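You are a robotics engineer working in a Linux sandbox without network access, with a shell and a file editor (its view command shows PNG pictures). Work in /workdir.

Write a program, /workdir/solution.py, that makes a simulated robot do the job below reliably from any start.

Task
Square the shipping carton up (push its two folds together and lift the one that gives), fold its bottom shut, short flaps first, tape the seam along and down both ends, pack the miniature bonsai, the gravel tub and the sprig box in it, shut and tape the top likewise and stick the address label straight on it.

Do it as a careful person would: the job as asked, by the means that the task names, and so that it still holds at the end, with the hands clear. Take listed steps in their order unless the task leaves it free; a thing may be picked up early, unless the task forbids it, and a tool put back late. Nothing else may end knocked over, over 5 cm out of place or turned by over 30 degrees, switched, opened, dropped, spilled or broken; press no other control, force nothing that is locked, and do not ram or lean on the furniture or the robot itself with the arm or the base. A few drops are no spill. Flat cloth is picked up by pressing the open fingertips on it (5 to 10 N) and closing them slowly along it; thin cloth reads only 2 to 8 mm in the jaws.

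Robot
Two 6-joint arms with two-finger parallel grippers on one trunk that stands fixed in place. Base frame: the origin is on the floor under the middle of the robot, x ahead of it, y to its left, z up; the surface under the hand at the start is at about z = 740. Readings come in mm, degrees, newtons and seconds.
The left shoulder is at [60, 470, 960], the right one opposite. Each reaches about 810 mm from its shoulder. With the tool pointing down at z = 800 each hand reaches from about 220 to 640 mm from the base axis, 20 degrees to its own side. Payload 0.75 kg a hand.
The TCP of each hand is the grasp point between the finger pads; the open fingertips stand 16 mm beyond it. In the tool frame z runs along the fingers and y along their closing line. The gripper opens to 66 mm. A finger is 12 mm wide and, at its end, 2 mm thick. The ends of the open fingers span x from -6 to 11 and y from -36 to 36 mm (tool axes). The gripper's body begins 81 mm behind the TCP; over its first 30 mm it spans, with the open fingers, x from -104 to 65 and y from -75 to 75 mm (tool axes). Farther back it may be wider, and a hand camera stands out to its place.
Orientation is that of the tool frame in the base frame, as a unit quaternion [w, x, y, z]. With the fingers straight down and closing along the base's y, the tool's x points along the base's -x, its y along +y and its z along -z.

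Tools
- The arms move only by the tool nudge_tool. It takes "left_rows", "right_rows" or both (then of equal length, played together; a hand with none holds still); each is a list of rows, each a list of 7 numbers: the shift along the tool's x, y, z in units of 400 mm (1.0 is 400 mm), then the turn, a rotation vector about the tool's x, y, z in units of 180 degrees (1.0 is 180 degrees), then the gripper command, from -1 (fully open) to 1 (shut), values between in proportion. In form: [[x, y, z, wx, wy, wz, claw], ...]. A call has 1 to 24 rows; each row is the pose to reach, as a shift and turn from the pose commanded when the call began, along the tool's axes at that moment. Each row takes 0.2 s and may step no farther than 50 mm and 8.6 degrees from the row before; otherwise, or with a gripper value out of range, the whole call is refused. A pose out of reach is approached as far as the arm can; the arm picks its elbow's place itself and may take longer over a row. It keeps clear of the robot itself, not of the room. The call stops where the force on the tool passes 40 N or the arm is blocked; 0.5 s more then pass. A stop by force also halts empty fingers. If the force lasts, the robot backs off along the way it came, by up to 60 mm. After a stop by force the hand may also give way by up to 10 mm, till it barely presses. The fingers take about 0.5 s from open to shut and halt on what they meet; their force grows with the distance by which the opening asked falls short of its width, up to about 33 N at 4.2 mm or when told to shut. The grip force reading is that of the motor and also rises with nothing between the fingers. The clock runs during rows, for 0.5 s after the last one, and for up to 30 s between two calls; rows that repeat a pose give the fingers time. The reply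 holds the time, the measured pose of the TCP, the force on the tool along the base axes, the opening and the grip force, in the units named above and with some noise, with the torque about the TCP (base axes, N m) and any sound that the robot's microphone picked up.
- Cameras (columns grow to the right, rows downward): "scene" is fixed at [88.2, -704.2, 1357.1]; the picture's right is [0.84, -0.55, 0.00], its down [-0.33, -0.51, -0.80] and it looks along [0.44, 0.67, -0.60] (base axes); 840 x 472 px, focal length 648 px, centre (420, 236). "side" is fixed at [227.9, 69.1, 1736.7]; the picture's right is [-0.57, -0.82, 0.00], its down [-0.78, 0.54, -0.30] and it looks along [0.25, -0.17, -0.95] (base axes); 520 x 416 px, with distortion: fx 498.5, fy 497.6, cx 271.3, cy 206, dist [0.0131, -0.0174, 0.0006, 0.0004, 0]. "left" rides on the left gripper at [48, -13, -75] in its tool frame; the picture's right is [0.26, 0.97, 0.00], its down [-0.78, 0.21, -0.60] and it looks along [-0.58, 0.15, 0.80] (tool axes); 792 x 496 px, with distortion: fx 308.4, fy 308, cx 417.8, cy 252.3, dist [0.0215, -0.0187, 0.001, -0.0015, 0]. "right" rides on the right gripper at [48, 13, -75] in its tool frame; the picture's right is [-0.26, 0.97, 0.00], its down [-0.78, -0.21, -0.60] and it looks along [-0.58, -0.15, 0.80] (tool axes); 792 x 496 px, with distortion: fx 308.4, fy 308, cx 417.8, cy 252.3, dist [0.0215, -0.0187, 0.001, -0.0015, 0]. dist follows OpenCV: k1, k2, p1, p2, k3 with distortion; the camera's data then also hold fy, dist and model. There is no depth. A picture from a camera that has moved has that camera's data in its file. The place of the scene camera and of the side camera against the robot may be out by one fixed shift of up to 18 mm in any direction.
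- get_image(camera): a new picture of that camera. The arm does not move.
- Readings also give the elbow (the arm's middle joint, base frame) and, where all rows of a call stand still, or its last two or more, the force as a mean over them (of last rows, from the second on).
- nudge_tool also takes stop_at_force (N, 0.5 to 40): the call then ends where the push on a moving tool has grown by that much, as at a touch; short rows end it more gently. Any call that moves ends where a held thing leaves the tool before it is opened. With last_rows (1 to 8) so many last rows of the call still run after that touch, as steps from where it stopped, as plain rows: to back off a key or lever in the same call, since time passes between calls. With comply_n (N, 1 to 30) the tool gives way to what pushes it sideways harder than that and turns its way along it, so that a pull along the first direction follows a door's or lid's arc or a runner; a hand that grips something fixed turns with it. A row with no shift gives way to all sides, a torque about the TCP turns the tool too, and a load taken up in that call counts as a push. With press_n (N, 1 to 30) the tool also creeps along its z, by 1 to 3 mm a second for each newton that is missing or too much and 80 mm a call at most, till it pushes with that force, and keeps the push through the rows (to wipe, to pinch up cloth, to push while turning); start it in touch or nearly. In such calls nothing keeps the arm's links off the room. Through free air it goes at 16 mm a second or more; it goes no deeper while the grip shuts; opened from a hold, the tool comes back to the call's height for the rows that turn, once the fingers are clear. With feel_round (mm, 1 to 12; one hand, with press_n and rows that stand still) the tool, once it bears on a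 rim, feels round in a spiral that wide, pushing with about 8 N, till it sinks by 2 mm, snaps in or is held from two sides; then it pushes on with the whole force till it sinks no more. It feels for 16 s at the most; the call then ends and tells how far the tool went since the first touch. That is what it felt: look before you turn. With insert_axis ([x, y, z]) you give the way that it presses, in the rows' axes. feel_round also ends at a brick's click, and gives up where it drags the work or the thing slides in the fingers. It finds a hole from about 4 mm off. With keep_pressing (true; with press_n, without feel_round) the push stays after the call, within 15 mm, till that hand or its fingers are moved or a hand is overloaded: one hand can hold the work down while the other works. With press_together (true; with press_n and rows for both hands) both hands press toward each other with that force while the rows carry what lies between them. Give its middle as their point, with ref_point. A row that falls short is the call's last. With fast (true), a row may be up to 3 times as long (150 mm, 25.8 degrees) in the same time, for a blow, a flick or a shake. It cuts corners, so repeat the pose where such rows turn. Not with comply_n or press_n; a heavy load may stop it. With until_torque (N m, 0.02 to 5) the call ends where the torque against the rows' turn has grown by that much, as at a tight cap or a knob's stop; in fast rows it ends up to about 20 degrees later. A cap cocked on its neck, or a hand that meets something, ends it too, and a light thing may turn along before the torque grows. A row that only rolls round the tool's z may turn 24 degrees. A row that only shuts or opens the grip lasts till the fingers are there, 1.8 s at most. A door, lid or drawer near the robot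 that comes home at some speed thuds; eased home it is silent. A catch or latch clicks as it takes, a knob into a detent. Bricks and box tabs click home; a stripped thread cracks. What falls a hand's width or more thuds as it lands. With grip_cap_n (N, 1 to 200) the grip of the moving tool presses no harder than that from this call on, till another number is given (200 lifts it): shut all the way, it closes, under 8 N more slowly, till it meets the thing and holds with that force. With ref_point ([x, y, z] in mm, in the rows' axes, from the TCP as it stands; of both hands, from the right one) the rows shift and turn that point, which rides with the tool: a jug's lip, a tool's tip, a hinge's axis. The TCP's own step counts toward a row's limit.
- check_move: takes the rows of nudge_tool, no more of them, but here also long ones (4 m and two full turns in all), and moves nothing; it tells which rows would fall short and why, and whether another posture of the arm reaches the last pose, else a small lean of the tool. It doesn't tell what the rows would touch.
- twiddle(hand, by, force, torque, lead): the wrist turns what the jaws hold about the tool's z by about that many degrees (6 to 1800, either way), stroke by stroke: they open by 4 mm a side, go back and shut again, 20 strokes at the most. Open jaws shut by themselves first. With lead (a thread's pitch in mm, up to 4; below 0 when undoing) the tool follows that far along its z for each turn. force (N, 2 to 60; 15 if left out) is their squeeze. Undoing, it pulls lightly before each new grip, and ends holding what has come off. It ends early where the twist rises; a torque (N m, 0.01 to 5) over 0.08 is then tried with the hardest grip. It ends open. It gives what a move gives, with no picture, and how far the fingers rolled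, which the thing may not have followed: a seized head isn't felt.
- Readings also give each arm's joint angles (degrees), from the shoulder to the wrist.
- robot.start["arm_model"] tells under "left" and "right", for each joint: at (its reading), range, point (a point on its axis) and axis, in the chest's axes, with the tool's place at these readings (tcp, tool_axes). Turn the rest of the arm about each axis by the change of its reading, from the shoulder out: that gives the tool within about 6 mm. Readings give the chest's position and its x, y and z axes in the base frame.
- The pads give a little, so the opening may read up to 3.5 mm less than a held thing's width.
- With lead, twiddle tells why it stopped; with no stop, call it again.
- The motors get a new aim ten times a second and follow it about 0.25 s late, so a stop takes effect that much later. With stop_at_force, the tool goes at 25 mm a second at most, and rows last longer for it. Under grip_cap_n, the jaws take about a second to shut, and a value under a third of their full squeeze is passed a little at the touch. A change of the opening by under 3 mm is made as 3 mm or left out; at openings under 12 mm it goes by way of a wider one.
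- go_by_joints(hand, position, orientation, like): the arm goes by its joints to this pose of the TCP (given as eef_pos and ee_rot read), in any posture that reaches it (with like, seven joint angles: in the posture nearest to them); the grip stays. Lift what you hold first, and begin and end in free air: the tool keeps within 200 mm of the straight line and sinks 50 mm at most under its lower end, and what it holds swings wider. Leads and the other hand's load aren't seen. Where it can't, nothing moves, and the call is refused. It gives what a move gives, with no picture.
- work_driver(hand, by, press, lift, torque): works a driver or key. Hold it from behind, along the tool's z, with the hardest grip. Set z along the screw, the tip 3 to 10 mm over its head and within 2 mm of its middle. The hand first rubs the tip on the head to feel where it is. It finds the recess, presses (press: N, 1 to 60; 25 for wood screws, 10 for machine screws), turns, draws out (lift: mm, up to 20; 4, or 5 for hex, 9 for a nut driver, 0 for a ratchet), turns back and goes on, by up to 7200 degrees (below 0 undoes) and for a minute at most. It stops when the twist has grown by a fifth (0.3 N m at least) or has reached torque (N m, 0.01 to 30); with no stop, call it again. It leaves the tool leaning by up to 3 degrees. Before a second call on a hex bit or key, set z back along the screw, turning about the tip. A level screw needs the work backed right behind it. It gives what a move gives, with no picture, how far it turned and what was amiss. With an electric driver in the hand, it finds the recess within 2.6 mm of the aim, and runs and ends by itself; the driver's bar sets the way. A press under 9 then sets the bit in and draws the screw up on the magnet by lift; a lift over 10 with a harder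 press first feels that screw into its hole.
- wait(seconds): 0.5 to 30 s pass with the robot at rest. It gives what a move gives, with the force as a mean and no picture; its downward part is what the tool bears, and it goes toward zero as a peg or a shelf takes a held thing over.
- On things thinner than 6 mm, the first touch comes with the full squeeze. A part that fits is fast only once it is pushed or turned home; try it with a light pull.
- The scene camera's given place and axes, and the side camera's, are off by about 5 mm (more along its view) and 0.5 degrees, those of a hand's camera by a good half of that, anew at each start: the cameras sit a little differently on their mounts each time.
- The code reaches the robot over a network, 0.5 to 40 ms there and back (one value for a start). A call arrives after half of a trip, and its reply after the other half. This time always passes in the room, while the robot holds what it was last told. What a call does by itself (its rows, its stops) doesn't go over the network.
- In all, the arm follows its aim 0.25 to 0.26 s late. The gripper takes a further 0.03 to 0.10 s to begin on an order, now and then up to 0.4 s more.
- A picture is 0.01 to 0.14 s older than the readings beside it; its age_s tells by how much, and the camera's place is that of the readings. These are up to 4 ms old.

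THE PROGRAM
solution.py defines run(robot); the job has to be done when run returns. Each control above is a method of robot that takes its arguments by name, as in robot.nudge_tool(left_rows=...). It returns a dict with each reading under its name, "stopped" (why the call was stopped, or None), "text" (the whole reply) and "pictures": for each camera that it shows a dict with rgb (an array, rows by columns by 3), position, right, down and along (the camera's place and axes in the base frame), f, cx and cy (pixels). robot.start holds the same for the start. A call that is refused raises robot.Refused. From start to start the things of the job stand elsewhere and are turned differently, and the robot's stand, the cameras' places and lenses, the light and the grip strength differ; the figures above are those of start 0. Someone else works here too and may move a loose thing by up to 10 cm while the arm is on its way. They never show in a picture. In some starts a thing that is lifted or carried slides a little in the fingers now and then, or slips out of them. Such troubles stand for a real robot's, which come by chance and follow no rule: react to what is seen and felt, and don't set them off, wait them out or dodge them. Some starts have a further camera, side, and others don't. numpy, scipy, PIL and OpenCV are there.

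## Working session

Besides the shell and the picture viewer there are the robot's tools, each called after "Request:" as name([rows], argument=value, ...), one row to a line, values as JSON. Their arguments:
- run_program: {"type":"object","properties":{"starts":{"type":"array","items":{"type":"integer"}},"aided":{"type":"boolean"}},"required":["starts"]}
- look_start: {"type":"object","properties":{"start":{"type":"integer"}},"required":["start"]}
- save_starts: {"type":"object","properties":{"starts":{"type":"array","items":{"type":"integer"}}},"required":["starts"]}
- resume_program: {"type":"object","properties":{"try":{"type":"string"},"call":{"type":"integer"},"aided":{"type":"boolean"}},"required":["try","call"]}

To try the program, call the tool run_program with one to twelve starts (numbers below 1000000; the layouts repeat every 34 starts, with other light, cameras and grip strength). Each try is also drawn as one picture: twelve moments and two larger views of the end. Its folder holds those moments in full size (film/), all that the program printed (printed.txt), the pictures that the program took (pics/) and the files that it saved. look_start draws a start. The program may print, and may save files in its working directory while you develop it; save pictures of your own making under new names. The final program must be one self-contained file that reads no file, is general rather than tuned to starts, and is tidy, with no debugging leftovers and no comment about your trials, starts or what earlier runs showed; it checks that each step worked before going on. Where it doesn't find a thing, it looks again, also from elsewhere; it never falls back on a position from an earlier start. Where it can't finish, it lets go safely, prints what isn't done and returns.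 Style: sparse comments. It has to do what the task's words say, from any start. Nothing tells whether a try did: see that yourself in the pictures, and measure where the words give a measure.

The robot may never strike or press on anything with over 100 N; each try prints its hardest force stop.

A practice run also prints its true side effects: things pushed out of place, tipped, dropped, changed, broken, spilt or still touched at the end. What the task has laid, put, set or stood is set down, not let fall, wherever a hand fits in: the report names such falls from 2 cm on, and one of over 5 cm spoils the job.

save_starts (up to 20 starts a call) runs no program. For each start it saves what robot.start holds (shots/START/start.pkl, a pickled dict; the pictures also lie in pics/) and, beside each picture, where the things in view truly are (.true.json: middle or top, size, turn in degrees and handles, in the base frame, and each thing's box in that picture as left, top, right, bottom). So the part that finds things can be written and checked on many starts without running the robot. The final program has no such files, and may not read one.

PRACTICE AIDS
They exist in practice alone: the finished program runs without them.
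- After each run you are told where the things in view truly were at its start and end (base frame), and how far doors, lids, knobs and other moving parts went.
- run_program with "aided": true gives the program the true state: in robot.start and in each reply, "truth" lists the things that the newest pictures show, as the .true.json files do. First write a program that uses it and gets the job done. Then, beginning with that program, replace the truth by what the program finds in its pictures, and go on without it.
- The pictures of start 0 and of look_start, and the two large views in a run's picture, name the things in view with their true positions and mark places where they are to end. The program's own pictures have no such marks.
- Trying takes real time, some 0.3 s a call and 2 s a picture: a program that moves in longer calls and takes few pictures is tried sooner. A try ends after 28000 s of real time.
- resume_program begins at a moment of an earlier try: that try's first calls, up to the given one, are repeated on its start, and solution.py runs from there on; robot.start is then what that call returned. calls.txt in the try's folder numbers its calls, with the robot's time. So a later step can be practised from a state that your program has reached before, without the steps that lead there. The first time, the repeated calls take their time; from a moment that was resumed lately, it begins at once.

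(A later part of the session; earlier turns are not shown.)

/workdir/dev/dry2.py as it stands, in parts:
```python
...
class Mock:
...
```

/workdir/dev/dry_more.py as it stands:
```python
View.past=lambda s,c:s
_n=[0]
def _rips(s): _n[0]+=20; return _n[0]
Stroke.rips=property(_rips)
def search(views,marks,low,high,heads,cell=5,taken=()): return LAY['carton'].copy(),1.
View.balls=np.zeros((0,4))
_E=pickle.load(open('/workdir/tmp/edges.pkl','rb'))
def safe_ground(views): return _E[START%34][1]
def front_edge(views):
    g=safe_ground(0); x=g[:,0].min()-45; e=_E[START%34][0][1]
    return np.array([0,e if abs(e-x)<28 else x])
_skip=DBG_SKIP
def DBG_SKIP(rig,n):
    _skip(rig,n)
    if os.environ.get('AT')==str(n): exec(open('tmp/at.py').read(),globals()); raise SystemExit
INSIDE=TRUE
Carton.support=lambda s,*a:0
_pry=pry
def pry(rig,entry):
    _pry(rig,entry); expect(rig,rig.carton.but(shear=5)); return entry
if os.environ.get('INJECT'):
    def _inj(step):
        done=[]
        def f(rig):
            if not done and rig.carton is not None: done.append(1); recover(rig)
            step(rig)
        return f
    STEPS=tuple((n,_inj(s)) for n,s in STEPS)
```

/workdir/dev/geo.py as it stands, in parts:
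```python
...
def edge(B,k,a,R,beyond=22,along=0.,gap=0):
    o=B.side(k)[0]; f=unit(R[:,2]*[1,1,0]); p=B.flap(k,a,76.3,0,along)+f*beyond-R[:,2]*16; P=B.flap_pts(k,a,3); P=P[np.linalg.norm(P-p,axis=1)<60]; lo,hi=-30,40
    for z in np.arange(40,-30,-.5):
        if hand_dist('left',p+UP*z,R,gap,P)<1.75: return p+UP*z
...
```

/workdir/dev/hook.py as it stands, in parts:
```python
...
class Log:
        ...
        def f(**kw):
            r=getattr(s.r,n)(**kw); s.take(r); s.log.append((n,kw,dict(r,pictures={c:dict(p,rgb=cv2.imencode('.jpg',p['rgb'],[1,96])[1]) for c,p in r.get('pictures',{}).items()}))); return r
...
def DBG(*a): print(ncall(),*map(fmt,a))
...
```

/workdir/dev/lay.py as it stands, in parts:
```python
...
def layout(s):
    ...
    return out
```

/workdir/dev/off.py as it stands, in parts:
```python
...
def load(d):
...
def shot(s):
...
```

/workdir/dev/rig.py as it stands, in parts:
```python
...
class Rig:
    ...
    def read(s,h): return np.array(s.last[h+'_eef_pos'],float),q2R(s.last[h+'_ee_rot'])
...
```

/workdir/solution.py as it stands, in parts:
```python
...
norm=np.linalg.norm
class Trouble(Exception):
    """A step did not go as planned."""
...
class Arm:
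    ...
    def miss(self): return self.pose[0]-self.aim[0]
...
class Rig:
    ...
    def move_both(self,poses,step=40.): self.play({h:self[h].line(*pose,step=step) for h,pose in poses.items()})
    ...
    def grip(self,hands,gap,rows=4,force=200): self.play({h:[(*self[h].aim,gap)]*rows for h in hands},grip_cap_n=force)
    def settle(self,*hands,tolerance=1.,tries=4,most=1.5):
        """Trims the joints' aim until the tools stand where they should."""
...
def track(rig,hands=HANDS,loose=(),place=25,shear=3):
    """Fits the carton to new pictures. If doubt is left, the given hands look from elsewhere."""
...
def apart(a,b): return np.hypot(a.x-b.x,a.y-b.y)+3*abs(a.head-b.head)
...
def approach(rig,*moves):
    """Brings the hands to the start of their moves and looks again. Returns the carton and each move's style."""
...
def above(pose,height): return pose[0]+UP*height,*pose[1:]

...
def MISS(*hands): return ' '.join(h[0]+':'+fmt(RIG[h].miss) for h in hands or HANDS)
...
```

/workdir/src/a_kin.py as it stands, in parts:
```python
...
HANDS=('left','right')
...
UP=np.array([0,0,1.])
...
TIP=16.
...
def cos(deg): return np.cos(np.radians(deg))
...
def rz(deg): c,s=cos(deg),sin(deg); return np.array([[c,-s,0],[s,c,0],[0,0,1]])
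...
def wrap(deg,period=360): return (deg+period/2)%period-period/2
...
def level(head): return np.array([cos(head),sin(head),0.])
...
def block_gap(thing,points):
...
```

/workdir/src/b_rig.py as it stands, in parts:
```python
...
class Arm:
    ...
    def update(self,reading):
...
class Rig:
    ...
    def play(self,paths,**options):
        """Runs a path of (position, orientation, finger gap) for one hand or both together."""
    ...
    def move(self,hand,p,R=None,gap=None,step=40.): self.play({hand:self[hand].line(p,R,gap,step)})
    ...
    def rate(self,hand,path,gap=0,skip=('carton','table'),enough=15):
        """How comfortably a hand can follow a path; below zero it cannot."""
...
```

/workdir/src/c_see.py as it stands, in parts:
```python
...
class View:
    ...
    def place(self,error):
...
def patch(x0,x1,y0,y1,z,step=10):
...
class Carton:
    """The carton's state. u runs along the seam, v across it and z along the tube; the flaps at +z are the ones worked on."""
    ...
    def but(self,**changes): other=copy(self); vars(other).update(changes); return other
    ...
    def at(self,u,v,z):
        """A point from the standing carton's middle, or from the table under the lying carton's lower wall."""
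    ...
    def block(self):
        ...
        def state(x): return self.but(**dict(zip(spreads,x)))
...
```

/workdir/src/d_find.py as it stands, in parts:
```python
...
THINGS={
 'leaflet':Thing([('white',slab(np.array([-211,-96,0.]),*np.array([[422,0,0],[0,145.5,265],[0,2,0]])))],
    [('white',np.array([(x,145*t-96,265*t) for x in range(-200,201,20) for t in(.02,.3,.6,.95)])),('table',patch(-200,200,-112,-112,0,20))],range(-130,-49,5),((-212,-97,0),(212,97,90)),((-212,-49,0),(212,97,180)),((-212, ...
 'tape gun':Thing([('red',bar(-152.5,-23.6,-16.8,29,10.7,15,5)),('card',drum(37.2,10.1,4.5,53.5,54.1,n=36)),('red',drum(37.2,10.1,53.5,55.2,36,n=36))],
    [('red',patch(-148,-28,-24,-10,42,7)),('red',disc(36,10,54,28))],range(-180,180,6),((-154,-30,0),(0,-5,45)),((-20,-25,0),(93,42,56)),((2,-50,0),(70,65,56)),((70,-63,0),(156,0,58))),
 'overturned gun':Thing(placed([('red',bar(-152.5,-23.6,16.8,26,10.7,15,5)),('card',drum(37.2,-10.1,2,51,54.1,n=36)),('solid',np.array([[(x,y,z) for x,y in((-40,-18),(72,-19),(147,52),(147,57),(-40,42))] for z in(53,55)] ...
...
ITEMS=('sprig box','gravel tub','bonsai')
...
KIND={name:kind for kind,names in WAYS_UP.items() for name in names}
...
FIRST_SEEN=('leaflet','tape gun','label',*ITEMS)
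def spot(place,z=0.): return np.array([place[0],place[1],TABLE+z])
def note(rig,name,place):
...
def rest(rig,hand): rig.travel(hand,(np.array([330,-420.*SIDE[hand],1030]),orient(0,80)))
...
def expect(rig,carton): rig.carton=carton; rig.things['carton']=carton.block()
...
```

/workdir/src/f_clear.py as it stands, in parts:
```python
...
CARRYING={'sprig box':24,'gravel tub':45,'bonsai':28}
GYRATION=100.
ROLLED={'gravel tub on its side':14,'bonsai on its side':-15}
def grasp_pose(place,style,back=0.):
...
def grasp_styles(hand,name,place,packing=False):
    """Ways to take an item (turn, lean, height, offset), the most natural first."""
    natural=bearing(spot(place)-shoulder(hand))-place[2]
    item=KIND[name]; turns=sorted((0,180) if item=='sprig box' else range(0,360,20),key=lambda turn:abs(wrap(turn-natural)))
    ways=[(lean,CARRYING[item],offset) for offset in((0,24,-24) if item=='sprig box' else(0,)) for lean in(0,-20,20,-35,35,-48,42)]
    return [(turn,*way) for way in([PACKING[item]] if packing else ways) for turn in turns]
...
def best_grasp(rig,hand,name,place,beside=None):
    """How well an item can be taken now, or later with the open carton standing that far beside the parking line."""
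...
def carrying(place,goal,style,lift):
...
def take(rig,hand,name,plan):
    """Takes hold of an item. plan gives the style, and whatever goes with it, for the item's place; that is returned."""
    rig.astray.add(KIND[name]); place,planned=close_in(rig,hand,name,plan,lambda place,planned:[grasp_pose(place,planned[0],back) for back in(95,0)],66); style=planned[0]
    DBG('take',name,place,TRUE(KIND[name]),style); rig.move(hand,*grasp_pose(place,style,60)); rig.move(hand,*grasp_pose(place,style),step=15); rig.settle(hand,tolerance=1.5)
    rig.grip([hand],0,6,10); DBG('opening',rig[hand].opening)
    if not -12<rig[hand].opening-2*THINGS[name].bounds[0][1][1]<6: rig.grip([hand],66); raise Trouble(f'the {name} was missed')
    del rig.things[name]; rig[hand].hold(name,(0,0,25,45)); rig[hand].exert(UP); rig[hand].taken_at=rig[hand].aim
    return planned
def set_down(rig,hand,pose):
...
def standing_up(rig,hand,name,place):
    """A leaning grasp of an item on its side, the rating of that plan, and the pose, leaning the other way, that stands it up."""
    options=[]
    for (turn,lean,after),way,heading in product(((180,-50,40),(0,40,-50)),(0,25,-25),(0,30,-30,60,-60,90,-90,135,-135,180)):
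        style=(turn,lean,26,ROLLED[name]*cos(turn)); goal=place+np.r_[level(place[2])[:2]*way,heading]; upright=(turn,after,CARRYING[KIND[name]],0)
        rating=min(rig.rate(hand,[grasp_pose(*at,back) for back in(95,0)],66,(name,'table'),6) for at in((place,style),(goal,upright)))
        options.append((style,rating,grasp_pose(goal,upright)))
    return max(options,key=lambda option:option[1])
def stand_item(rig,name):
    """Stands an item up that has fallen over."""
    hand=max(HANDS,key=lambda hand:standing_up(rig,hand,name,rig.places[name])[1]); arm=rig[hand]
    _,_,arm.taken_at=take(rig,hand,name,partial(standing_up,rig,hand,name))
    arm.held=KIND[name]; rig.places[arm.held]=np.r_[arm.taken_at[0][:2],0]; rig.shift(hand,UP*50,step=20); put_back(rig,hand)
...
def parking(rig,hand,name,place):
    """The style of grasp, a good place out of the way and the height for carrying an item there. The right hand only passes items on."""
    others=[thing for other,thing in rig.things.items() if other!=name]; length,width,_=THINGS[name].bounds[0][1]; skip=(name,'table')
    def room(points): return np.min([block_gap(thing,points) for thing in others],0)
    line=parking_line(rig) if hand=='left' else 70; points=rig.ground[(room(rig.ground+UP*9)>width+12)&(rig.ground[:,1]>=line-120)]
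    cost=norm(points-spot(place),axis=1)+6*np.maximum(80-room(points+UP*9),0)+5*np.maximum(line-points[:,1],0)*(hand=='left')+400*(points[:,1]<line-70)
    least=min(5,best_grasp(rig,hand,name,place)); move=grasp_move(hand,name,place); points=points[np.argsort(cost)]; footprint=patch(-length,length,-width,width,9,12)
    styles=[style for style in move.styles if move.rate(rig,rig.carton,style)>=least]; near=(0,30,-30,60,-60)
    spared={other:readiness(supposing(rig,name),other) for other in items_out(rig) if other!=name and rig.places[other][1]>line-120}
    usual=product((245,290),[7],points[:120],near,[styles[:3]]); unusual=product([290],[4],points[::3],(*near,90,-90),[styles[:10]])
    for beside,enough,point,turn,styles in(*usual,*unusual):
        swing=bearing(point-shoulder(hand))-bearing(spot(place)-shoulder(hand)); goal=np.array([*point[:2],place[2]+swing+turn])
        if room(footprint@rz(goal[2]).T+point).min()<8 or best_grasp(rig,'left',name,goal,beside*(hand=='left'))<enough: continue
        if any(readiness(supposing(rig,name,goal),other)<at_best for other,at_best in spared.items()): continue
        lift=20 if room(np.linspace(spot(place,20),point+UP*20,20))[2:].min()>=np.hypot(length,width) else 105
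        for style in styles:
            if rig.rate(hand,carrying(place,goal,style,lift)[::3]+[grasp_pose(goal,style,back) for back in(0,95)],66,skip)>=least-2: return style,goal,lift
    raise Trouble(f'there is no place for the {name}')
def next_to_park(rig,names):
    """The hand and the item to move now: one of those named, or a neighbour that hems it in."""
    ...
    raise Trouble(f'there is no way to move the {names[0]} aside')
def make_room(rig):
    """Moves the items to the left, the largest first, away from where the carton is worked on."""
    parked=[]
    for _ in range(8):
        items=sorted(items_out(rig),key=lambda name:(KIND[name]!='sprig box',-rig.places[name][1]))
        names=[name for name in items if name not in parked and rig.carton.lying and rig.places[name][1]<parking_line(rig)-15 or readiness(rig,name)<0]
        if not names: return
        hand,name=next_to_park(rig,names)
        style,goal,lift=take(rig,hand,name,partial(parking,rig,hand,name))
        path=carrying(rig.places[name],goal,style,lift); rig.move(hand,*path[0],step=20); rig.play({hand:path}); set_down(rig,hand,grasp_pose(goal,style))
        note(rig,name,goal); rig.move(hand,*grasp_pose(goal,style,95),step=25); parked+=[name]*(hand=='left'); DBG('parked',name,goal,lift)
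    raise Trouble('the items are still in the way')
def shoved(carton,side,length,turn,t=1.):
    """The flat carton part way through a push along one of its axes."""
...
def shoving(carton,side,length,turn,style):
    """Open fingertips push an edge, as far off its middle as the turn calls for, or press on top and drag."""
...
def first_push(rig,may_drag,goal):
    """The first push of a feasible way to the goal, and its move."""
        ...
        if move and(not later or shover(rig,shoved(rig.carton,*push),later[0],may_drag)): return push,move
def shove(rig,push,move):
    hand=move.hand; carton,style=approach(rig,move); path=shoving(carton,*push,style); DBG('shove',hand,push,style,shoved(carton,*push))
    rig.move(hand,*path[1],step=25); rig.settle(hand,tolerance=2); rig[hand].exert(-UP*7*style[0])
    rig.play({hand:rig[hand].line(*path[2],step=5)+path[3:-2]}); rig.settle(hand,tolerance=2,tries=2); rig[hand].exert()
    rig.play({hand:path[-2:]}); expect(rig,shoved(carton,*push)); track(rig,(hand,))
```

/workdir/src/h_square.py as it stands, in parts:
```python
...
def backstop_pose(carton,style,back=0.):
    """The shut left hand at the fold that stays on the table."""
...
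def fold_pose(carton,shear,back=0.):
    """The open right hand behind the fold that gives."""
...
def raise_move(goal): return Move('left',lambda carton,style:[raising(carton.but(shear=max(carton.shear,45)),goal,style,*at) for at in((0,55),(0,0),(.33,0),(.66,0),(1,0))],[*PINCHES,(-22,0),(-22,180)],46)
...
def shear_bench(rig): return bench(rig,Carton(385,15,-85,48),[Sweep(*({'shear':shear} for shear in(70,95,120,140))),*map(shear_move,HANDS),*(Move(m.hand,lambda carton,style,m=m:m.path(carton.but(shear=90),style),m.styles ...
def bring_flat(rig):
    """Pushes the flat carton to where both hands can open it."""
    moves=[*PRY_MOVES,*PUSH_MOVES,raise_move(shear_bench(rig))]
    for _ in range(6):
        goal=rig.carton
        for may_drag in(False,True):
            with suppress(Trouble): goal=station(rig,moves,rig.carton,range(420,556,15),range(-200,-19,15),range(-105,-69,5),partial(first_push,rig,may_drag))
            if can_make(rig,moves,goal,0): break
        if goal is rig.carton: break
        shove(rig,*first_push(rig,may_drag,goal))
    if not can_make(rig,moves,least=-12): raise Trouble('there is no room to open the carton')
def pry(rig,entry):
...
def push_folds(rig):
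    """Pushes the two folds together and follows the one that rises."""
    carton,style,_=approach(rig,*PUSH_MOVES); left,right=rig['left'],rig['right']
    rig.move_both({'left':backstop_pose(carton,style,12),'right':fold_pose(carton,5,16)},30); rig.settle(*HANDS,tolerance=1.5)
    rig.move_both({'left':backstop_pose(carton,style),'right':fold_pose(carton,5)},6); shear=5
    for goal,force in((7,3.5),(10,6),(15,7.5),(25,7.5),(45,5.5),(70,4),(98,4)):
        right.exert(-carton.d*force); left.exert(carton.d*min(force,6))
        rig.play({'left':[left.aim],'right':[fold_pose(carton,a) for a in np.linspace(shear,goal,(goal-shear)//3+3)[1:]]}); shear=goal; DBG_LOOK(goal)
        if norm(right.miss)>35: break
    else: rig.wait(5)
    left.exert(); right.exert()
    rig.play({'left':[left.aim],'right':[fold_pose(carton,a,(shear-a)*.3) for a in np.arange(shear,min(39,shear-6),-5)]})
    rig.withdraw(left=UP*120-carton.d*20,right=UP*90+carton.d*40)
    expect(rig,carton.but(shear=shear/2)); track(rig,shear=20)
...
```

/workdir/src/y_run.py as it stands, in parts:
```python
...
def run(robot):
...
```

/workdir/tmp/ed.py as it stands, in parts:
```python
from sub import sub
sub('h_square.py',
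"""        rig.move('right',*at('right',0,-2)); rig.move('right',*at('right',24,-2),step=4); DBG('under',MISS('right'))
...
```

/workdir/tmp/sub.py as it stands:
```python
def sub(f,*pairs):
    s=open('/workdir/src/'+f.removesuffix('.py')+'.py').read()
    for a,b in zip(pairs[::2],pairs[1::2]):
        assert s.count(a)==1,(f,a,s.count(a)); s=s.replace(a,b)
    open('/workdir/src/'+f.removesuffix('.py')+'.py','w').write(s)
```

View /workdir/tmp/m.png

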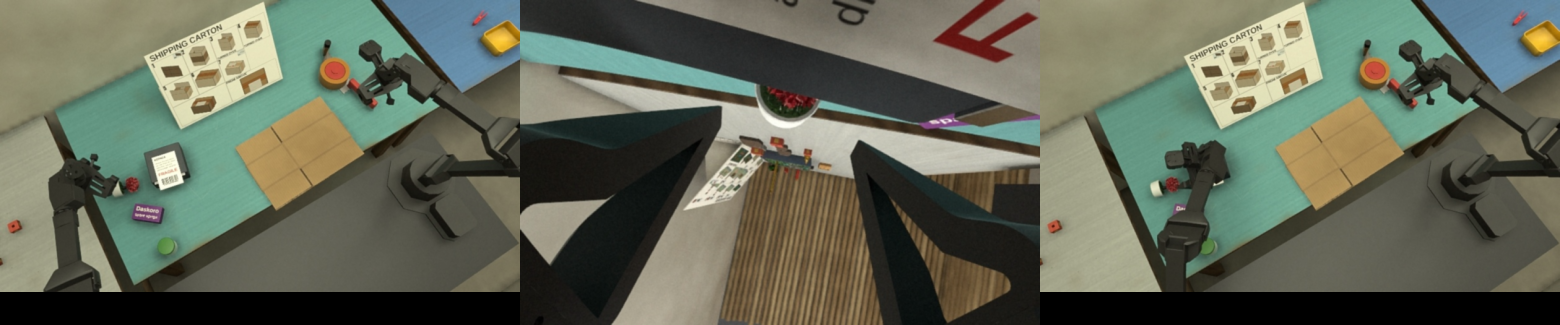

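```bash
cd /workdir/tmp; cat > e2.py <<'E'
from sub import *
sub('f_clear.py',
"""    item=KIND[name]; turns=sorted((0,180) if item=='sprig box' else range(0,360,20),key=lambda turn:abs(wrap(turn-natural)))
""","""    item=KIND[name]; turns=sorted((0,180) if item=='sprig box' or name in ROLLED else range(0,360,20),key=lambda turn:abs(wrap(turn-natural)))
    if name in ROLLED: return [(turn,lean,26,ROLLED[name]*cos(turn)) for lean in(0,-20,20,-35,35) for turn in turns]
""",
"""    options=[]
    for (turn,lean,after),way,heading in product(((180,-50,40),(0,40,-50)),(0,25,-25),(0,30,-30,60,-60,90,-90,135,-135,180)):
        style=(turn,lean,26,ROLLED[name]*cos(turn)); goal=place+np.r_[level(place[2])[:2]*way,heading]; upright=(turn,after,CARRYING[KIND[name]],0)
        rating=min(rig.rate(hand,[grasp_pose(*at,back) for back in(95,0)],66,(name,'table'),6) for at in((place,style),(goal,upright)))
        options.append((style,rating,grasp_pose(goal,upright)))
    return max(options,key=lambda option:option[1])
def stand_item(rig,name):
    \"\"\"Stands an item up that has fallen over.\"\"\"
    hand=max(HANDS,key=lambda hand:standing_up(rig,hand,name,rig.places[name])[1]); arm=rig[hand]
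""","""    def rate(*at): return rig.rate(hand,[grasp_pose(*at,back) for back in(95,0)],66,(name,'table'),7)
    best=(None,-np.inf,None)
    for turn,lean,after in((180,-50,40),(0,40,-50)):
        style,upright=(turn,lean,26,ROLLED[name]*cos(turn)),(turn,after,CARRYING[KIND[name]],0); at_most=rate(place,style)
        for way,heading in product((0,25,-25),(0,30,-30,60,-60,90,-90,135,-135,180)):
            if at_most<=best[1]: break
            goal=place+np.r_[level(place[2])[:2]*way,heading]; best=max(best,(style,min(at_most,rate(goal,upright)),grasp_pose(goal,upright)),key=lambda option:option[1])
    return best
def stand_item(rig,name):
    \"\"\"Stands an item up that has fallen over, after taking it to a free place if it is hemmed in.\"\"\"
    def ease(hand): return standing_up(rig,hand,name,rig.places[name])[1]
    for _ in range(3):
        if max(map(ease,HANDS))<0: park(rig,*next_to_park(rig,[name]))
    hand=max(HANDS,key=ease); arm=rig[hand]
""",
"""        if room(footprint@rz(goal[2]).T+point).min()<8 or best_grasp(rig,'left',name,goal,beside*(hand=='left'))<enough: continue
""","""        if room(footprint@rz(goal[2]).T+point).min()<8: continue
        if(standing_up(rig,'left',name,goal)[1] if name in ROLLED else best_grasp(rig,'left',name,goal,beside*(hand=='left')))<enough: continue
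""",
"""def make_room(rig):
""","""def park(rig,hand,name):
    style,goal,lift=take(rig,hand,name,partial(parking,rig,hand,name))
    path=carrying(rig.places[name],goal,style,lift); rig.move(hand,*path[0],step=20); rig.play({hand:path}); set_down(rig,hand,grasp_pose(goal,style))
    note(rig,name,goal); rig.move(hand,*grasp_pose(goal,style,95),step=25); DBG('parked',name,goal,lift)
def make_room(rig):
""",
"""        hand,name=next_to_park(rig,names)
        style,goal,lift=take(rig,hand,name,partial(parking,rig,hand,name))
        path=carrying(rig.places[name],goal,style,lift); rig.move(hand,*path[0],step=20); rig.play({hand:path}); set_down(rig,hand,grasp_pose(goal,style))
        note(rig,name,goal); rig.move(hand,*grasp_pose(goal,style,95),step=25); parked+=[name]*(hand=='left'); DBG('parked',name,goal,lift)
""","""        hand,name=next_to_park(rig,names); park(rig,hand,name); parked+=[name]*(hand=='left')
""")
E
python3 e2.py; cat ../dev/dry4.py; cat ../src/k_pack.py
```

```text
# Monte Carlo dry run of packing with a moved item, from real states: python3 dev/dry4.py seed_from seed_to [-v]
import sys
A=[a for a in sys.argv[1:] if a[0]!='-']; V='-v' in sys.argv; sys.argv=['x']+['-v']*V
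exec(open('/workdir/dev/dry2.py').read())
class Un(pickle.Unpickler):
    def persistent_load(s,n): return globals().get(n)
if not os.path.exists('tmp/packs.pkl'):
    S={}
    for d in sorted(glob.glob('runs/11*')+glob.glob('runs/12*')):
        try: r=vars(Un(io.BytesIO(pickle.load(open(d+'/state.pkl','rb'))[10][1])).load())
        except Exception: continue
        if all(n in r['things'] for n in ITEMS): S[int(d.split('start')[1])%34]=(r['places'],vars(r['carton']),r['edge'],r['ground'])
    pickle.dump(S,open('tmp/packs.pkl','wb')); print(sorted(S))
S=pickle.load(open('tmp/packs.pkl','rb')); ALL=STEPS
def locate(rig,views,name,near=None): note(rig,name,near); return True
def survey(rig):
    places,c,rig.edge,rig.ground=S[START]; rng=np.random.default_rng(SEED); k=SEED//34%3
    for hand in HANDS: rest(rig,hand) if rig.things.update(x=block(UP,0,((0,0,0),(1,1,1)))) is None else 0
    del rig.things['x']; rig.packed=list(ITEMS[:k])
    for n,p in places.items():
        if n in FIRST_SEEN and n not in rig.packed: note(rig,n,p)
    expect(rig,Carton(0,0,0).but(**c)); n=ITEMS[k]
    for _ in range(50):
        p=rig.places[n]+np.r_[level(rng.uniform(0,360))[:2]*rng.uniform(50,100),rng.uniform(-20,20)]; l,w,_=THINGS[n].bounds[0][1]
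        pts=patch(-l,l,-w,w,5,12)@rz(p[2]).T+spot(p)
        if min(block_gap(t,pts).min() for k,t in rig.things.items() if k!=n)>10 and p[0]>rig.edge[1]+35 and p[1]<rig.ground[:,1].max()+10: note(rig,n,p); break
    print(n,p.round(),end=' '); DBG(rig.places,rig.carton)
STEPS=((ALL[0][0],survey),)+ALL[10:13]
for SEED in range(int(A[0]),int(A[1])):
    START=SEED%34
    if START not in S: continue
    m=Mock(shot(START)); t=time.time(); f=io.StringIO()
    try:
        with contextlib.redirect_stdout(sys.stdout if V else f): run(m)
        print(SEED,'ok %.0f'%(time.time()-t),flush=True)
    except SystemExit: print(SEED,'FAIL',f.getvalue().strip()[-300:],'cpu %.0f'%(time.time()-t),flush=True)

#: Packing
SLOTS={'sprig box':(-62,0,7.5),'gravel tub':(79,180,7.5),'bonsai':(17,180,4.5)}
SPLAYED={'left':'back','right':'front'}
def splay_pose(carton,hand,style,angle,back=0.):
    """A hand pinching the top edge of a long flap."""
    lean,roll=style; upward=UP*cos(angle)-carton.wall(SPLAYED[hand])[1]*sin(angle); along=-SIDE[hand]*carton.d
    return carton.flap(SPLAYED[hand],angle,66+back,0,np.interp(lean,[35,55],[20,45])*SIDE[hand]),frame(along*sin(lean)-upward*cos(lean),cross(upward,along))@rz(roll)
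def splay_move(hand,goal=None):
    def path(carton,style):
        first=getattr(carton,SPLAYED[hand]); last=carton.toward(goal or carton,1)
        return [splay_pose(carton,hand,style,first,35),splay_pose(carton,hand,style,first),*(splay_pose(last,hand,style,angle) for angle in(first,-22,-45))]
    return Move(hand,path,list(product((55,45,35),(0,180))),44)
def in_carton(carton,name,place,style,u):
    """An item's place in the carton, with the heading that spares the wrist a long turn."""
    head=place[2]+bearing(carton.mid-shoulder('left'))-bearing(spot(place)-shoulder('left'))
    return np.array([*carton.at(u,0,0)[:2],head+wrap(carton.head+SLOTS[KIND[name]][1]-style[0]-head)])
def lowering(carton,name,place,style):
    """From over the rim to the carton's floor, passing clear of the end walls."""
    u,_,floor=SLOTS[KIND[name]]; clear=np.clip(u,-52,68)
    return [above(grasp_pose(in_carton(carton,name,place,style,u),style),z) for u,z in((min(clear,20),200),(clear,130),(clear,floor+14),(u,floor+4),(u,floor))]
def packing(carton,name,place,style):
    over=in_carton(carton,name,place,style,np.clip(SLOTS[KIND[name]][0],-52,20))
    return [*(above(grasp_pose(place,style),z) for z in(0,100)),*carrying(place,over,style,200)]
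def pack_move(name,place):
    def path(carton,style): return [grasp_pose(place,style,95),*packing(carton,name,place,style)[::2],*lowering(carton,name,place,style)[:3]]
    return Move('left',path,grasp_styles('left',name,place,True),66,(name,),2)
def packing_place(rig):
    splayed=Carton(375,25,-80,closed_below=True).but(front=-20,back=-20)
    return station(rig,[*(pack_move(name,rig.places[name]) for name in items_out(rig)),*map(splay_move,HANDS),*FLAP_MOVES],splayed,range(345,466,15),range(-20,101,15),range(-100,-64,5))
def is_splayed(carton): return max(carton.front,carton.back)<-10
def splay(rig):
    """Carries the carton to where it is packed and bends its long flaps outward, to let the gripper in."""
    if is_splayed(rig.carton): return
    goal=packing_place(rig); within_reach(rig,[splay_move(hand,goal) for hand in HANDS],packing_place); carton,*styles=approach(rig,*(splay_move(hand,goal) for hand in HANDS)); goal=carton.toward(goal.but(shear=carton.shear),1)
    def poses(state,t=0.,back=0.): return {h:splay_pose(state,h,style,getattr(carton,SPLAYED[h])*(1-t)-45*t,back) for h,style in zip(HANDS,styles)}
    def follow(steps): rig.play({h:[step[h] for step in steps] for h in HANDS})
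    rig.move_both(poses(carton,0,30)); rig.settle(*HANDS); rig.move_both(poses(carton),15); rig.settle(*HANDS); pinch(rig,HANDS)
    follow([poses(carton.toward(goal,t)) for t in np.linspace(0,1,int(apart(carton,goal)/12)+2)[1:]])
    for hand in HANDS: out=goal.wall(SPLAYED[hand])[1]; rig[hand].exert(out*3-UP*2,cross(UP,out)*.35)
    follow([poses(goal,t) for t in np.linspace(0,1,10)[1:]]); rig.wait(5); DBG_LOOK('splayed')
    for hand in HANDS: rig[hand].exert(); rig[hand].held=None
    follow([poses(goal,t) for t in np.linspace(1,.45,6)[1:]]); rig.grip(HANDS,24,3); rig.move_both(poses(goal,.45,50),15); expect(rig,goal.but(front=-20,back=-20))
    rest(rig,'right')
    if not is_splayed(track(rig,loose=('front','back'))): raise Trouble('the long flaps do not stay out')
def is_packed(rig,name):
    """Whether the item's colour is seen inside the carton."""
    carton=rig.carton; points=np.array([[carton.at(u,v,-20) for u in range(-100,101,5)] for v in range(-65,66,5)])
    def seen(views): return any((view.past(carton).votes(THINGS[name].marks[0][0],points)[0]>0).sum()>25 for view in views)
    return seen(rig.look('left')) or seen(look_at(rig,'left',carton.mid,distances=(330,400),downs=(88,78)))
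def pack(rig,item):
    if item in rig.packed: return
    if not can_make(rig,[pack_move(known_as(rig,item),rig.places[item])]): make_room(rig)
    name=known_as(rig,item); move=pack_move(name,rig.places[name]); within_reach(rig,[move],packing_place); least=min(move.best(rig,rig.carton)[0],0)-5
    def plan(place):
        rating,style=pack_move(name,place).best(rig,rig.carton)
        if rating<least: raise Trouble(f'the {item} has been moved to where it cannot be packed from')
        return [style]
    style,=take(rig,'left',name,plan); place=rig.places[name]
    path=packing(rig.carton,name,place,style); rig.move('left',*path[2],step=20); rig.play({'left':path[3:]}); rig.settle('left',tolerance=2,tries=2)
    carton=rig.carton
    if apart(carton,track(rig,('right',)))>20 or not rig.packed: carton=rig.carton
    expect(rig,carton); path=lowering(carton,name,place,style); rig.move('left',*path[0]); rig.move('left',*path[1],step=20); rig.settle('left'); DBG_LOOK('in',of=item,cam='left')
    rig.move('left',*path[2],step=10); rig.settle('left'); DBG_LOOK('low',of=item,cam='left'); set_down(rig,'left',path[4]); DBG(MISS('left'))
    rig.move('left',*path[2]); rig.move('left',*path[1],step=25); rig.move('left',*path[0],step=25); DBG_LOOK('out',inside=item,cam='left')
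    if not is_packed(rig,item): raise Trouble(f'the {item} is not in the carton')
    rig.packed.append(item)
```

```bash
cd /workdir; cat > dev/dry5.py <<'E'
# dry run of standing up a fallen item: python3 dev/dry5.py seed_from seed_to [-v]
import sys
A=[a for a in sys.argv[1:] if a[0]!='-']; V='-v' in sys.argv; sys.argv=['x']+['-v']*V
exec(open('/workdir/dev/dry2.py').read())
class Un(pickle.Unpickler):
    def persistent_load(s,n): return globals().get(n)
if not os.path.exists('tmp/rooms.pkl'):
    S={}
    for d in sorted(glob.glob('runs/11*')+glob.glob('runs/12*')):
        try: r=vars(Un(io.BytesIO(pickle.load(open(d+'/state.pkl','rb'))[2][1])).load())
        except Exception: continue
        if all(n in r['things'] for n in ITEMS): S[int(d.split('start')[1])%34]=(r['places'],vars(r['carton']),r['edge'],r['ground'])
    pickle.dump(S,open('tmp/rooms.pkl','wb')); print(sorted(S))
S=pickle.load(open('tmp/rooms.pkl','rb')); ALL=STEPS
def locate(rig,views,name,near=None): note(rig,name,near); return True
real_take=take
def take(rig,hand,name,plan):
    p=real_take(rig,hand,name,plan); LOG.append((hand[0],name[:3],'%.0f'%p[1] if np.isscalar(p[1]) else p[1].round())); return p
def survey(rig):
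    places,c,rig.edge,rig.ground=S[START]; rng=np.random.default_rng(SEED)
    for hand in HANDS: rest(rig,hand) if rig.things.update(x=block(UP,0,((0,0,0),(1,1,1)))) is None else 0
    del rig.things['x']; n=ITEMS[1+SEED%2]
    for m,p in places.items():
        if m in FIRST_SEEN and m!=n: note(rig,m,p)
    expect(rig,Carton(0,0,0).but(**c)); n+=' on its side'
    for _ in range(99):
        p=np.array([rng.uniform(290,580),rng.uniform(100,400),rng.uniform(-180,180)]); l,w,_=THINGS[n].bounds[0][1]
        pts=patch(-l,l,-w,w,5,12)@rz(p[2]).T+spot(p)
        if min(block_gap(t,pts).min() for t in rig.things.values())>5 and p[0]>rig.edge[1]+35 and p[1]<rig.ground[:,1].max()+10: note(rig,n,p); break
    LOG.append(p.round()); stand_item(rig,n)
STEPS=((ALL[0][0],survey),)
for SEED in range(int(A[0]),int(A[1])):
    START=SEED%34; LOG=[]
    if START not in S: continue
    m=Mock(shot(START)); t=time.time(); f=io.StringIO()
    try:
        with contextlib.redirect_stdout(sys.stdout if V else f): run(m)
        print(SEED,'ok %.0f'%(time.time()-t),*LOG,flush=True)
    except SystemExit: print(SEED,'FAIL',*LOG,f.getvalue().strip()[-200:],'cpu %.0f'%(time.time()-t),flush=True)
E
timeout 500 python3 dev/dry5.py 0 40
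```

```text
[0, 1, 2, 3, 4, 5, 6, 7, 8, 9, 10, 11, 12, 13, 14, 15, 16, 17, 18, 19, 20, 21, 22, 23, 24, 25, 26, 27, 29, 30, 31, 32, 33]
0 ok 0 [ 475.  181. -165.] ('l', 'gra', '7')
1 ok 0 [ 438.  385. -128.] ('l', 'bon', array([470., 400., -65.])) ('l', 'bon', '7')
2 ok 0 [366. 190. 113.] ('l', 'gra', array([460., 310., 134.])) ('l', 'gra', '7')
3 ok 0 [315. 171. 108.] ('l', 'bon', '5')
4 ok 0 [563. 253. 171.] ('l', 'gra', array([490., 420., 188.])) ('l', 'gra', '7')
5 ok 0 [373. 116. -42.] ('l', 'bon', array([310., 310., -56.])) ('l', 'bon', '7')
6 ok 0 [446. 203. -47.] ('l', 'gra', array([530., 400., -81.])) ('l', 'gra', '7')
7 ok 0 [471. 369.  99.] ('l', 'bon', '5')
8 ok 0 [ 417.  212. -141.] ('l', 'gra', '7')
9 ok 0 [ 540.  375. -170.] ('l', 'bon', array([ 550.,  380., -200.])) ('l', 'bon', '7')
10 ok 1 [457. 326. 118.] ('l', 'spr', array([340., 310.,  87.])) ('l', 'gra', '7')
11 ok 0 [470. 211.   4.] ('l', 'bon', array([450., 410.,  28.])) ('l', 'bon', '7')
12 ok 0 [342. 205. -97.] ('l', 'gra', '7')
13 ok 0 [576. 186. 113.] ('l', 'bon', array([450., 420., 134.])) ('l', 'bon', '7')
14 ok 0 [531. 208.  73.] ('l', 'gra', array([440., 320.,  81.])) ('l', 'gra', '7')
15 ok 0 [498. 204. -15.] ('l', 'bon', array([480., 410.,  38.])) ('l', 'bon', '7')
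16 ok 0 [ 454.  229. -146.] ('l', 'gra', '7')
17 ok 0 [397. 164. -41.] ('l', 'bon', array([420., 310.,  37.])) ('l', 'bon', '7')
18 ok 0 [314. 391.  23.] ('l', 'gra', array([300., 420.,  89.])) ('l', 'gra', '7')
19 ok 0 [307. 193.  79.] ('l', 'bon', array([400., 420., 118.])) ('l', 'bon', '7')
20 ok 0 [ 371.  238. -136.] ('l', 'gra', '7')
21 ok 0 [316. 289. 173.] ('l', 'bon', array([310., 310., 236.])) ('l', 'bon', '7')
22 ok 0 [ 396.  160. -148.] ('l', 'gra', '7')
23 ok 0 [349. 165.  78.] ('l', 'bon', '7')
24 ok 0 [386. 222.  27.] ('l', 'gra', array([470., 400.,  55.])) ('l', 'gra', '7')
25 ok 0 [ 337.  100. -102.] ('r', 'bon', '7')
26 ok 0 [ 433.  170. -156.] ('l', 'gra', '7')
27 ok 0 [293. 160. -74.] ('l', 'bon', '7')
29 ok 0 [ 367.  139. -173.] ('l', 'bon', '7')
30 ok 1 [385. 133. -36.] ('l', 'gra', array([510., 310.,  50.])) ('l', 'gra', '7')
31 FAIL [552. 120.  62.] uble in the step "find the things": the left hand cannot reach [560. 136. 855.]
survey:30 stand_item:57 park:97 take:18 take:29 close_in:69 go:53 travel:170 the left hand cannot reach [560. 136. 855.] cpu 0
32 ok 0 [423. 195.  15.] ('l', 'gra', array([430., 300.,  58.])) ('l', 'gra', '7')
33 ok 0 [ 440.  173. -162.] ('l', 'bon', '7')
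34 ok 2 [291. 362. -93.] ('l', 'gra', array([290., 470., -98.])) ('l', 'gra', '7')
35 ok 1 [388. 238. 157.] ('l', 'gra', array([400., 350.,   6.])) ('l', 'bon', '1')
36 ok 0 [342. 219. 142.] ('l', 'gra', array([460., 310., 132.])) ('l', 'gra', '7')
37 ok 0 [494. 196. -18.] ('l', 'bon', array([410., 310., -70.])) ('l', 'bon', '7')
38 ok 0 [431. 175.  79.] ('l', 'gra', array([430., 410., 109.])) ('l', 'gra', '7')
39 ok 0 [334. 169. 159.] ('l', 'bon', array([310., 310., 234.])) ('l', 'bon', '7')
```

```bash
cd /workdir; ./out 126_start195 'Trouble|:[0-9]+ |floor|share' 150 | head -20; ./out 126_start212 'Trouble|:[0-9]+ |take|pack the' 150 | tail -12
```

```text
# runs/126_start195
49 share 81 <447,-35,-66.5 s2.0L 0,0,0,0> |T 444,-36 y-66 t0 
148 floor left=2.6 right=-4.6 l:1.2,-2.2,9.7 r:0.1,-0.9,2.4
Trouble in the step "open the carton": stopped in row 3 (left hand): the force on the tool passed its limit at 40 N (the readings are from after the s
open_tube:1125 push_folds:1107 move_both:226 play:207 check:217
Trouble in the step "open the carton": stopped in row 3 (left hand): the force on the tool passed its limit at 40 N (the readings are from after the s
open_tube:1125 push_folds:1107 move_both:226 play:207 check:217
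Trouble in the step "open the carton": stopped in row 3 (left hand): the force on the tool passed its limit at 40 N (the readings are from after the s
open_tube:1125 push_folds:1107 move_both:226 play:207 check:217
tape:1489 hold_shut:1028 play:207 check:217
Trouble in the step "put the tape gun back": stopped in row 14 (right hand): the held thing left the tool; the commanded pose is now the measured one
put_gun:1194 travel:294 play:207 check:217
== 10 pack the sprig box #806
809 take sprig box 431,312,-74 |T 425,310,757 y107 t0 0,0,36,20
Trouble in the step "pack the sprig box": stopped in row 1 (left hand): the force on the tool passed its limit at 51 N (the readings are from after th
pack:1414 take:811 settle:238 play:207 check:217
846 take sprig box 412,233,-74 |T 404,235,757 y107 t0 180,0,36,20
== 11 pack the gravel tub #880
884 take gravel tub 350,331,0 |T 346,331,771 y-84 t0 340,21,58,0
== 12 pack the bonsai #913
916 take bonsai 531,352,0 |T 527,350,783 y-8 t0 340,2,34,0
```

```bash
cd /workdir; cat tmp/c.py; grep -n -B3 -m1 'Trouble' runs/126_start195/out.txt | cut -c1-120; python3 - <<'E'
import sys; sys.path.insert(0,'/workdir/tmp'); from v import *
for run,hand in(('126_start195','left'),('126_start212','left')):
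    R=Run(run); ks=[i for i,(n,kw,r) in enumerate(R.L) if r.get('stopped') and 'force' in r['stopped']]; print(run,ks)
    for k0 in ks[:2]:
      for k in range(k0-3,k0+1):
        n,kw,r=R.L[k]
        if n=='get_image': continue
        a=R.at(k)[hand]; p,M=a.pose; print(k,n,len(kw.get(hand+'_rows',[])),'tip',(p+M[:,2]*TIP),r[hand+'_force'],r[hand+'_torque'],a.q, 'elbow',r[hand+'_elbow'])
      print(R.L[k0][2]['text'][:500].split('\n')[0:3]); print({n:t['centre'] for n,t in R.T(k0).items() if 'flap' not in n and 'wall' not in n})
E
```

```text
import sys,pickle,glob,numpy as np
np.set_printoptions(suppress=True,linewidth=170,precision=1)
run,a,b,h=sys.argv[1],int(sys.argv[2]),int(sys.argv[3]),sys.argv[4]; names=sys.argv[5:]
d=glob.glob('runs/'+run+'*')[0]; L=pickle.load(open(d+'/log.pkl','rb')); S=pickle.load(open(d+'/state.pkl','rb')); off=S[min(S)][0]
for k in range(a,b+1):
    n,kw,r=L[k-off]
    T=[(t['name'][-9:],t.get('centre'),t.get('yaw'),t.get('tilt')) for t in r.get('truth',[]) if any(t['name'].endswith(x) for x in names)]
    if n=='get_image': print(k,'img',kw['camera'],*T); continue
    if n=='nudge_tool' and h+'_rows' not in kw: continue
    print(k,n[:5],len(kw.get(h+'_rows',[])),r[h+'_eef_pos'],r[h+'_force'],r[h+'_opening'],(r.get('stopped') or '')[:60],r.get('heard') or '',*T)
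37-163 lifted l:3.7,-2.1,7.7 r:1.9,-5.5,-4.7 |T 473,-14 y-102 t1 fb-2 lw20 rb2
38-172 track 3 <476,-20,-101.3 s6.6L 0,0,0,0> 61 0.7 |T 471,-16 y-101 t0 lw7 rb1
39-187 track 3 <474,-22,-101.7 s6.9L 0,0,0,0> 89 0.6 |T 471,-16 y-101 t0 lw7 rb1
40:Trouble in the step "open the carton": stopped in row 3 (left hand): the force on the tool passed its limit at 40 N (
126_start195 [193, 229, 265]
190 nudge_tool 1 tip [477.9 102.8 744. ] [-5.0, 5.7, 14.5] [-0.05, -0.17, 0.02] [ 28.8  45.9  98.4  93.8  34.4 140.2] elbow [285.1, 345.1, 1125.0]
191 nudge_tool 1 tip [478.  102.8 744. ] [-5.0, 7.5, 18.7] [-0.21, -0.06, 0.08] [ 28.8  45.9  98.4  94.   34.4 139.7] elbow [285.1, 345.1, 1125.0]
192 nudge_tool 1 tip [478.  102.8 743.9] [-5.0, 7.9, 20.0] [-0.17, -0.15, -0.01] [ 28.8  45.9  98.4  93.7  34.2 139.9] elbow [285.1, 345.1, 1125.0]
193 nudge_tool 3 tip [479.5  98.5 748. ] [0.0, 0.1, 0.7] [0.0, 0.0, 0.0] [ 29.2  45.7  97.6  92.6  34.  141.6] elbow [282.9, 344.0, 1127.0]
['t: 258.1', 'left_eef_pos: [471.4, 109.3, 754.0]', 'left_ee_rot: [0.411, 0.907, 0.075, 0.057]']Traceback (most recent call last):
  File "<stdin>", line 9, in <module>
KeyError: 'centre'
```

```bash
cd /workdir; python3 tmp/c.py 126_start212 806 816 left 'sprig box' | cut -c1-200; python3 tmp/c.py 126_start212 842 852 left 'sprig box' | cut -c1-200;  python3 tmp/v.py 126_start212 3 520 808 809 845
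```

```text
806 img right ('sprig box', [425.0, 310.0, 757.0], 107.0, 0)
807 nudge 15 [430.6, 293.3, 869.4] [1.1, -0.6, 0.7] 65.9   ('sprig box', [425.0, 310.0, 757.0], 107.0, 0)
808 img left ('sprig box', [425.0, 310.0, 757.0], 107.0, 0)
809 img scene ('sprig box', [425.0, 310.0, 757.0], 107.0, 0)
810 nudge 1 [432.8, 295.2, 837.1] [1.2, -0.3, 1.5] 65.9   ('sprig box', [425.0, 310.0, 757.0], 107.0, 0)
811 nudge 4 [434.1, 294.8, 789.5] [-5.6, 3.9, 29.8] 65.9   ('sprig box', [401.0, 236.0, 757.0], 107.0, 0)
812 nudge 1 [434.6, 294.1, 790.5] [-1.5, 0.8, 5.5] 65.9 stopped in row 1 (left hand): the force on the tool passed i  ('sprig box', [402.0, 236.0, 757.0], 107.0, 0)
813 nudge 4 [436.7, 293.4, 791.7] [1.0, -1.6, -2.0] 65.9   ('sprig box', [404.0, 235.0, 757.0], 107.0, 0)
815 nudge 3 [438.1, 293.0, 852.4] [-0.2, 0.4, -3.0] 65.9   ('sprig box', [404.0, 235.0, 757.0], 107.0, 0)
842 img scene ('sprig box', [404.0, 235.0, 757.0], 107.0, 0)
843 nudge 7 [400.1, 259.2, 873.2] [1.1, -0.4, 1.0] 65.9   ('sprig box', [404.0, 235.0, 757.0], 107.0, 0)
844 nudge 1 [401.8, 260.0, 870.6] [0.7, 0.2, 2.0] 65.9   ('sprig box', [404.0, 235.0, 757.0], 107.0, 0)
845 img left ('sprig box', [404.0, 235.0, 757.0], 107.0, 0)
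846 img scene ('sprig box', [404.0, 235.0, 757.0], 107.0, 0)
847 nudge 1 [404.0, 256.1, 835.8] [1.1, 0.2, 1.6] 65.9   ('sprig box', [404.0, 235.0, 757.0], 107.0, 0)
848 nudge 4 [404.0, 255.2, 774.7] [1.6, -0.1, 1.6] 65.9   ('sprig box', [404.0, 235.0, 757.0], 107.0, 0)
849 nudge 1 [401.8, 255.9, 774.1] [2.9, -3.1, -1.9] 65.9   ('sprig box', [404.0, 235.0, 757.0], 107.0, 0)
850 nudge 1 [401.5, 256.0, 774.1] [1.7, -1.9, -2.2] 65.9   ('sprig box', [404.0, 235.0, 757.0], 107.0, 0)
851 nudge 1 [402.3, 254.6, 776.2] [3.0, -2.2, -2.4] 65.9   ('sprig box', [404.0, 235.0, 757.0], 107.0, 0)
852 nudge 6 [402.1, 254.3, 776.2] [0.8, -0.9, -0.3] 48.9   ('sprig box', [407.0, 235.0, 758.0], 106.0, 0)
```

```bash
cd /workdir/tmp; cat > e3.py <<'E'
from sub import *
sub('f_clear.py',
"""rig.move(hand,*grasp_pose(place,style),step=15); rig.settle(hand,tolerance=1.5)
    rig.grip([hand],0,6,10);""","""rig.move(hand,*grasp_pose(place,style),step=15); DBG('miss',MISS(hand))
    if norm(rig[hand].miss)>11: raise Trouble(f'the fingers met something on their way to the {name}')
    rig.settle(hand,tolerance=1.5); rig.grip([hand],0,6,10);""",
"""def shove(rig,push,move):
    hand=move.hand; carton,style=approach(rig,move); path=shoving(carton,*push,style); DBG('shove',hand,push,style,shoved(carton,*push))
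""","""def shove(rig,push,move,lower):
    \"\"\"Makes a push, with the fingertips that much lower than usual. Tells whether the carton moved.\"\"\"
    hand=move.hand; carton,style=approach(rig,move); path=[above(pose,-lower) for pose in shoving(carton,*push,style)]; DBG('shove',hand,push,style,shoved(carton,*push))
""",
"""expect(rig,shoved(carton,*push)); track(rig,(hand,))
""","""expect(rig,shoved(carton,*push))
    return apart(carton,track(rig,(hand,)))>4
""")
sub('h_square.py',
"""raise_move(shear_bench(rig))]
    for _ in range(6):""","""raise_move(shear_bench(rig))]; lower=0
    for _ in range(6):""",
"""        shove(rig,*first_push(rig,may_drag,goal))
""","""        if not shove(rig,*first_push(rig,may_drag,goal),lower): lower=min(lower+2.5,5)
""",
"""    rig.move_both({'left':backstop_pose(carton,style,12),'right':fold_pose(carton,5,16)},30); rig.settle(*HANDS,tolerance=1.5)
    rig.move_both({'left':backstop_pose(carton,style),'right':fold_pose(carton,5)},6); shear=5
""","""    rig.move_both({'left':above(backstop_pose(carton,style,12),13),'right':fold_pose(carton,5,16)},30); rig.settle(*HANDS,tolerance=1.5)
    rig.move('left',*above(backstop_pose(carton,style,12),-4),step=5); floor=min(left.miss[2]-5.5,5); DBG('floor',floor,left.force)
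    rig.move_both({'left':above(backstop_pose(carton,style),floor),'right':fold_pose(carton,5)},6); shear=5
""")
E
python3 e3.py; cd ..; ./bd; grep -c . solution.py; python3 dev/dry3.py 3 4 4; ./out 126_start206 'Trouble|:[0-9]+ |tow|found|gun' 170 | head -50; cat src/i_tape.py | sed -n '1,200p' | grep -n 'def tow\|def right_gun' 
```

```text
1592
3 ok 113 cpu 18
# runs/126_start206
57 leaflet=820,-201,-90 tape gun=468,-507,9.6 label=561,170,-90 sprig box=329,105,25 gravel tub=450,232,0 bonsai=565,51,0 -1,256
384 gun 468,-506,9.9 50,0 |T 464,-506,769 y10 t0
Trouble in the step "tape the bottom": stopped in row 6 (right hand): the held thing left the tool; the commanded pose is now the measured one
tape:1491 lay_tape:1306 move:224 play:207 check:217
428 not found tape gun 417,-237,42 -3.9 422,-231,43 78 3,3,3 |T 630,-507,789 y140 t90
431 not found tape gun 520,380,6 17.9 516,388,9.8 8.9 4.4,5,7.1 |T 630,-507,789 y140 t90
435 right gun gun on its roll 635,-508,140 583,-569,140
449 not found tape gun 648,-574,-66 -23 644,-565,295 11 2.3,1.8,0.6 |T 590,-547,767 y145 t176
452 right gun overturned gun 592,-547,145 468,-506,9.9
471 not found tape gun 468,-461,12 -30 476,-467,10.8 29 0.4,0.5,0.3 |T 468,-502,767 y10 t176
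489 right gun overturned gun 468,-493,7.3 468,-506,9.9
512 not found tape gun 468,-501,-30 -17.4 464,-491,-21 36 0.8,1.4,2.2 |T 461,-490,767 y5 t176
515 right gun overturned gun 467,-483,3.6 468,-506,9.9
531 not found tape gun 468,-376,-66 -12.2 469,-371,-63 12.1 0.5,0.6,0.4 |T 459,-501,767 y10 t174
535 right gun overturned gun 462,-494,8.3 468,-506,9.9
547 not found tape gun 338,-461,-36 -22 341,-463,-36 4.5 0.5,0.5,0.3 |T 460,-505,767 y10 t176
550 right gun overturned gun 467,-504,9.7 467,-504,9.7
Trouble in the step "tape the bottom": the right hand cannot reach [ 480. -485. 1020.]
recover:1521 right_gun:1245 play:190 commands:166
583 not found tape gun 342,-404,-120 -8.9 342,-405,-120 7.7 0.7,1.6,2.3 |T 451,-489,767 y7 t174
586 right gun overturned gun 456,-486,5.8 468,-506,9.9
601 not found tape gun 458,-421,30 -11.5 465,-424,26 17.3 0.5,0.6,0.4 |T 457,-502,767 y10 t176
605 right gun overturned gun 460,-494,8.6 468,-506,9.9
618 not found tape gun 368,-481,150 -14.2 368,-483,150 10.5 0.5,0.5,0.3 |T 458,-505,767 y11 t176
621 right gun overturned gun 464,-503,10.2 468,-506,9.9
632 not found tape gun 368,-481,150 -14.4 369,-483,150 10.5 0.5,0.5,0.3 |T 460,-505,767 y10 t176
636 right gun overturned gun 466,-504,9.7 466,-504,9.7
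Trouble in the step "tape the bottom": the right hand cannot reach [ 479. -484. 1020.]
recover:1521 right_gun:1245 play:190 commands:166
669 not found tape gun 341,-404,-120 -7 339,-407,-120 7.8 0.8,1.5,2.2 |T 451,-489,767 y7 t176
673 right gun overturned gun 455,-481,5.9 468,-506,9.9
691 not found tape gun 368,-486,150 1.4 367,-494,157 10.1 0.7,0.7,0.5 |T 460,-506,767 y11 t176
701 right gun overturned gun 467,-504,11 467,-504,11
755 gun 454,-478,10.8 50,0 |T 450,-477,769 y11 t0
== 7 put the tape gun back #907
916 gun back 4.5,-0.5,-0.5 |T 469,-507,769 y9 t0
1239 gun 473,-507,9.1 50,0 |T 469,-507,769 y9 t0
== 15 put the tape gun back again #1392
1404 gun back 2.8,-1.2,-0.8 |T 467,-507,769 y9 t0
59:def tow_move(name,place,way):
92:def right_gun(rig):
```

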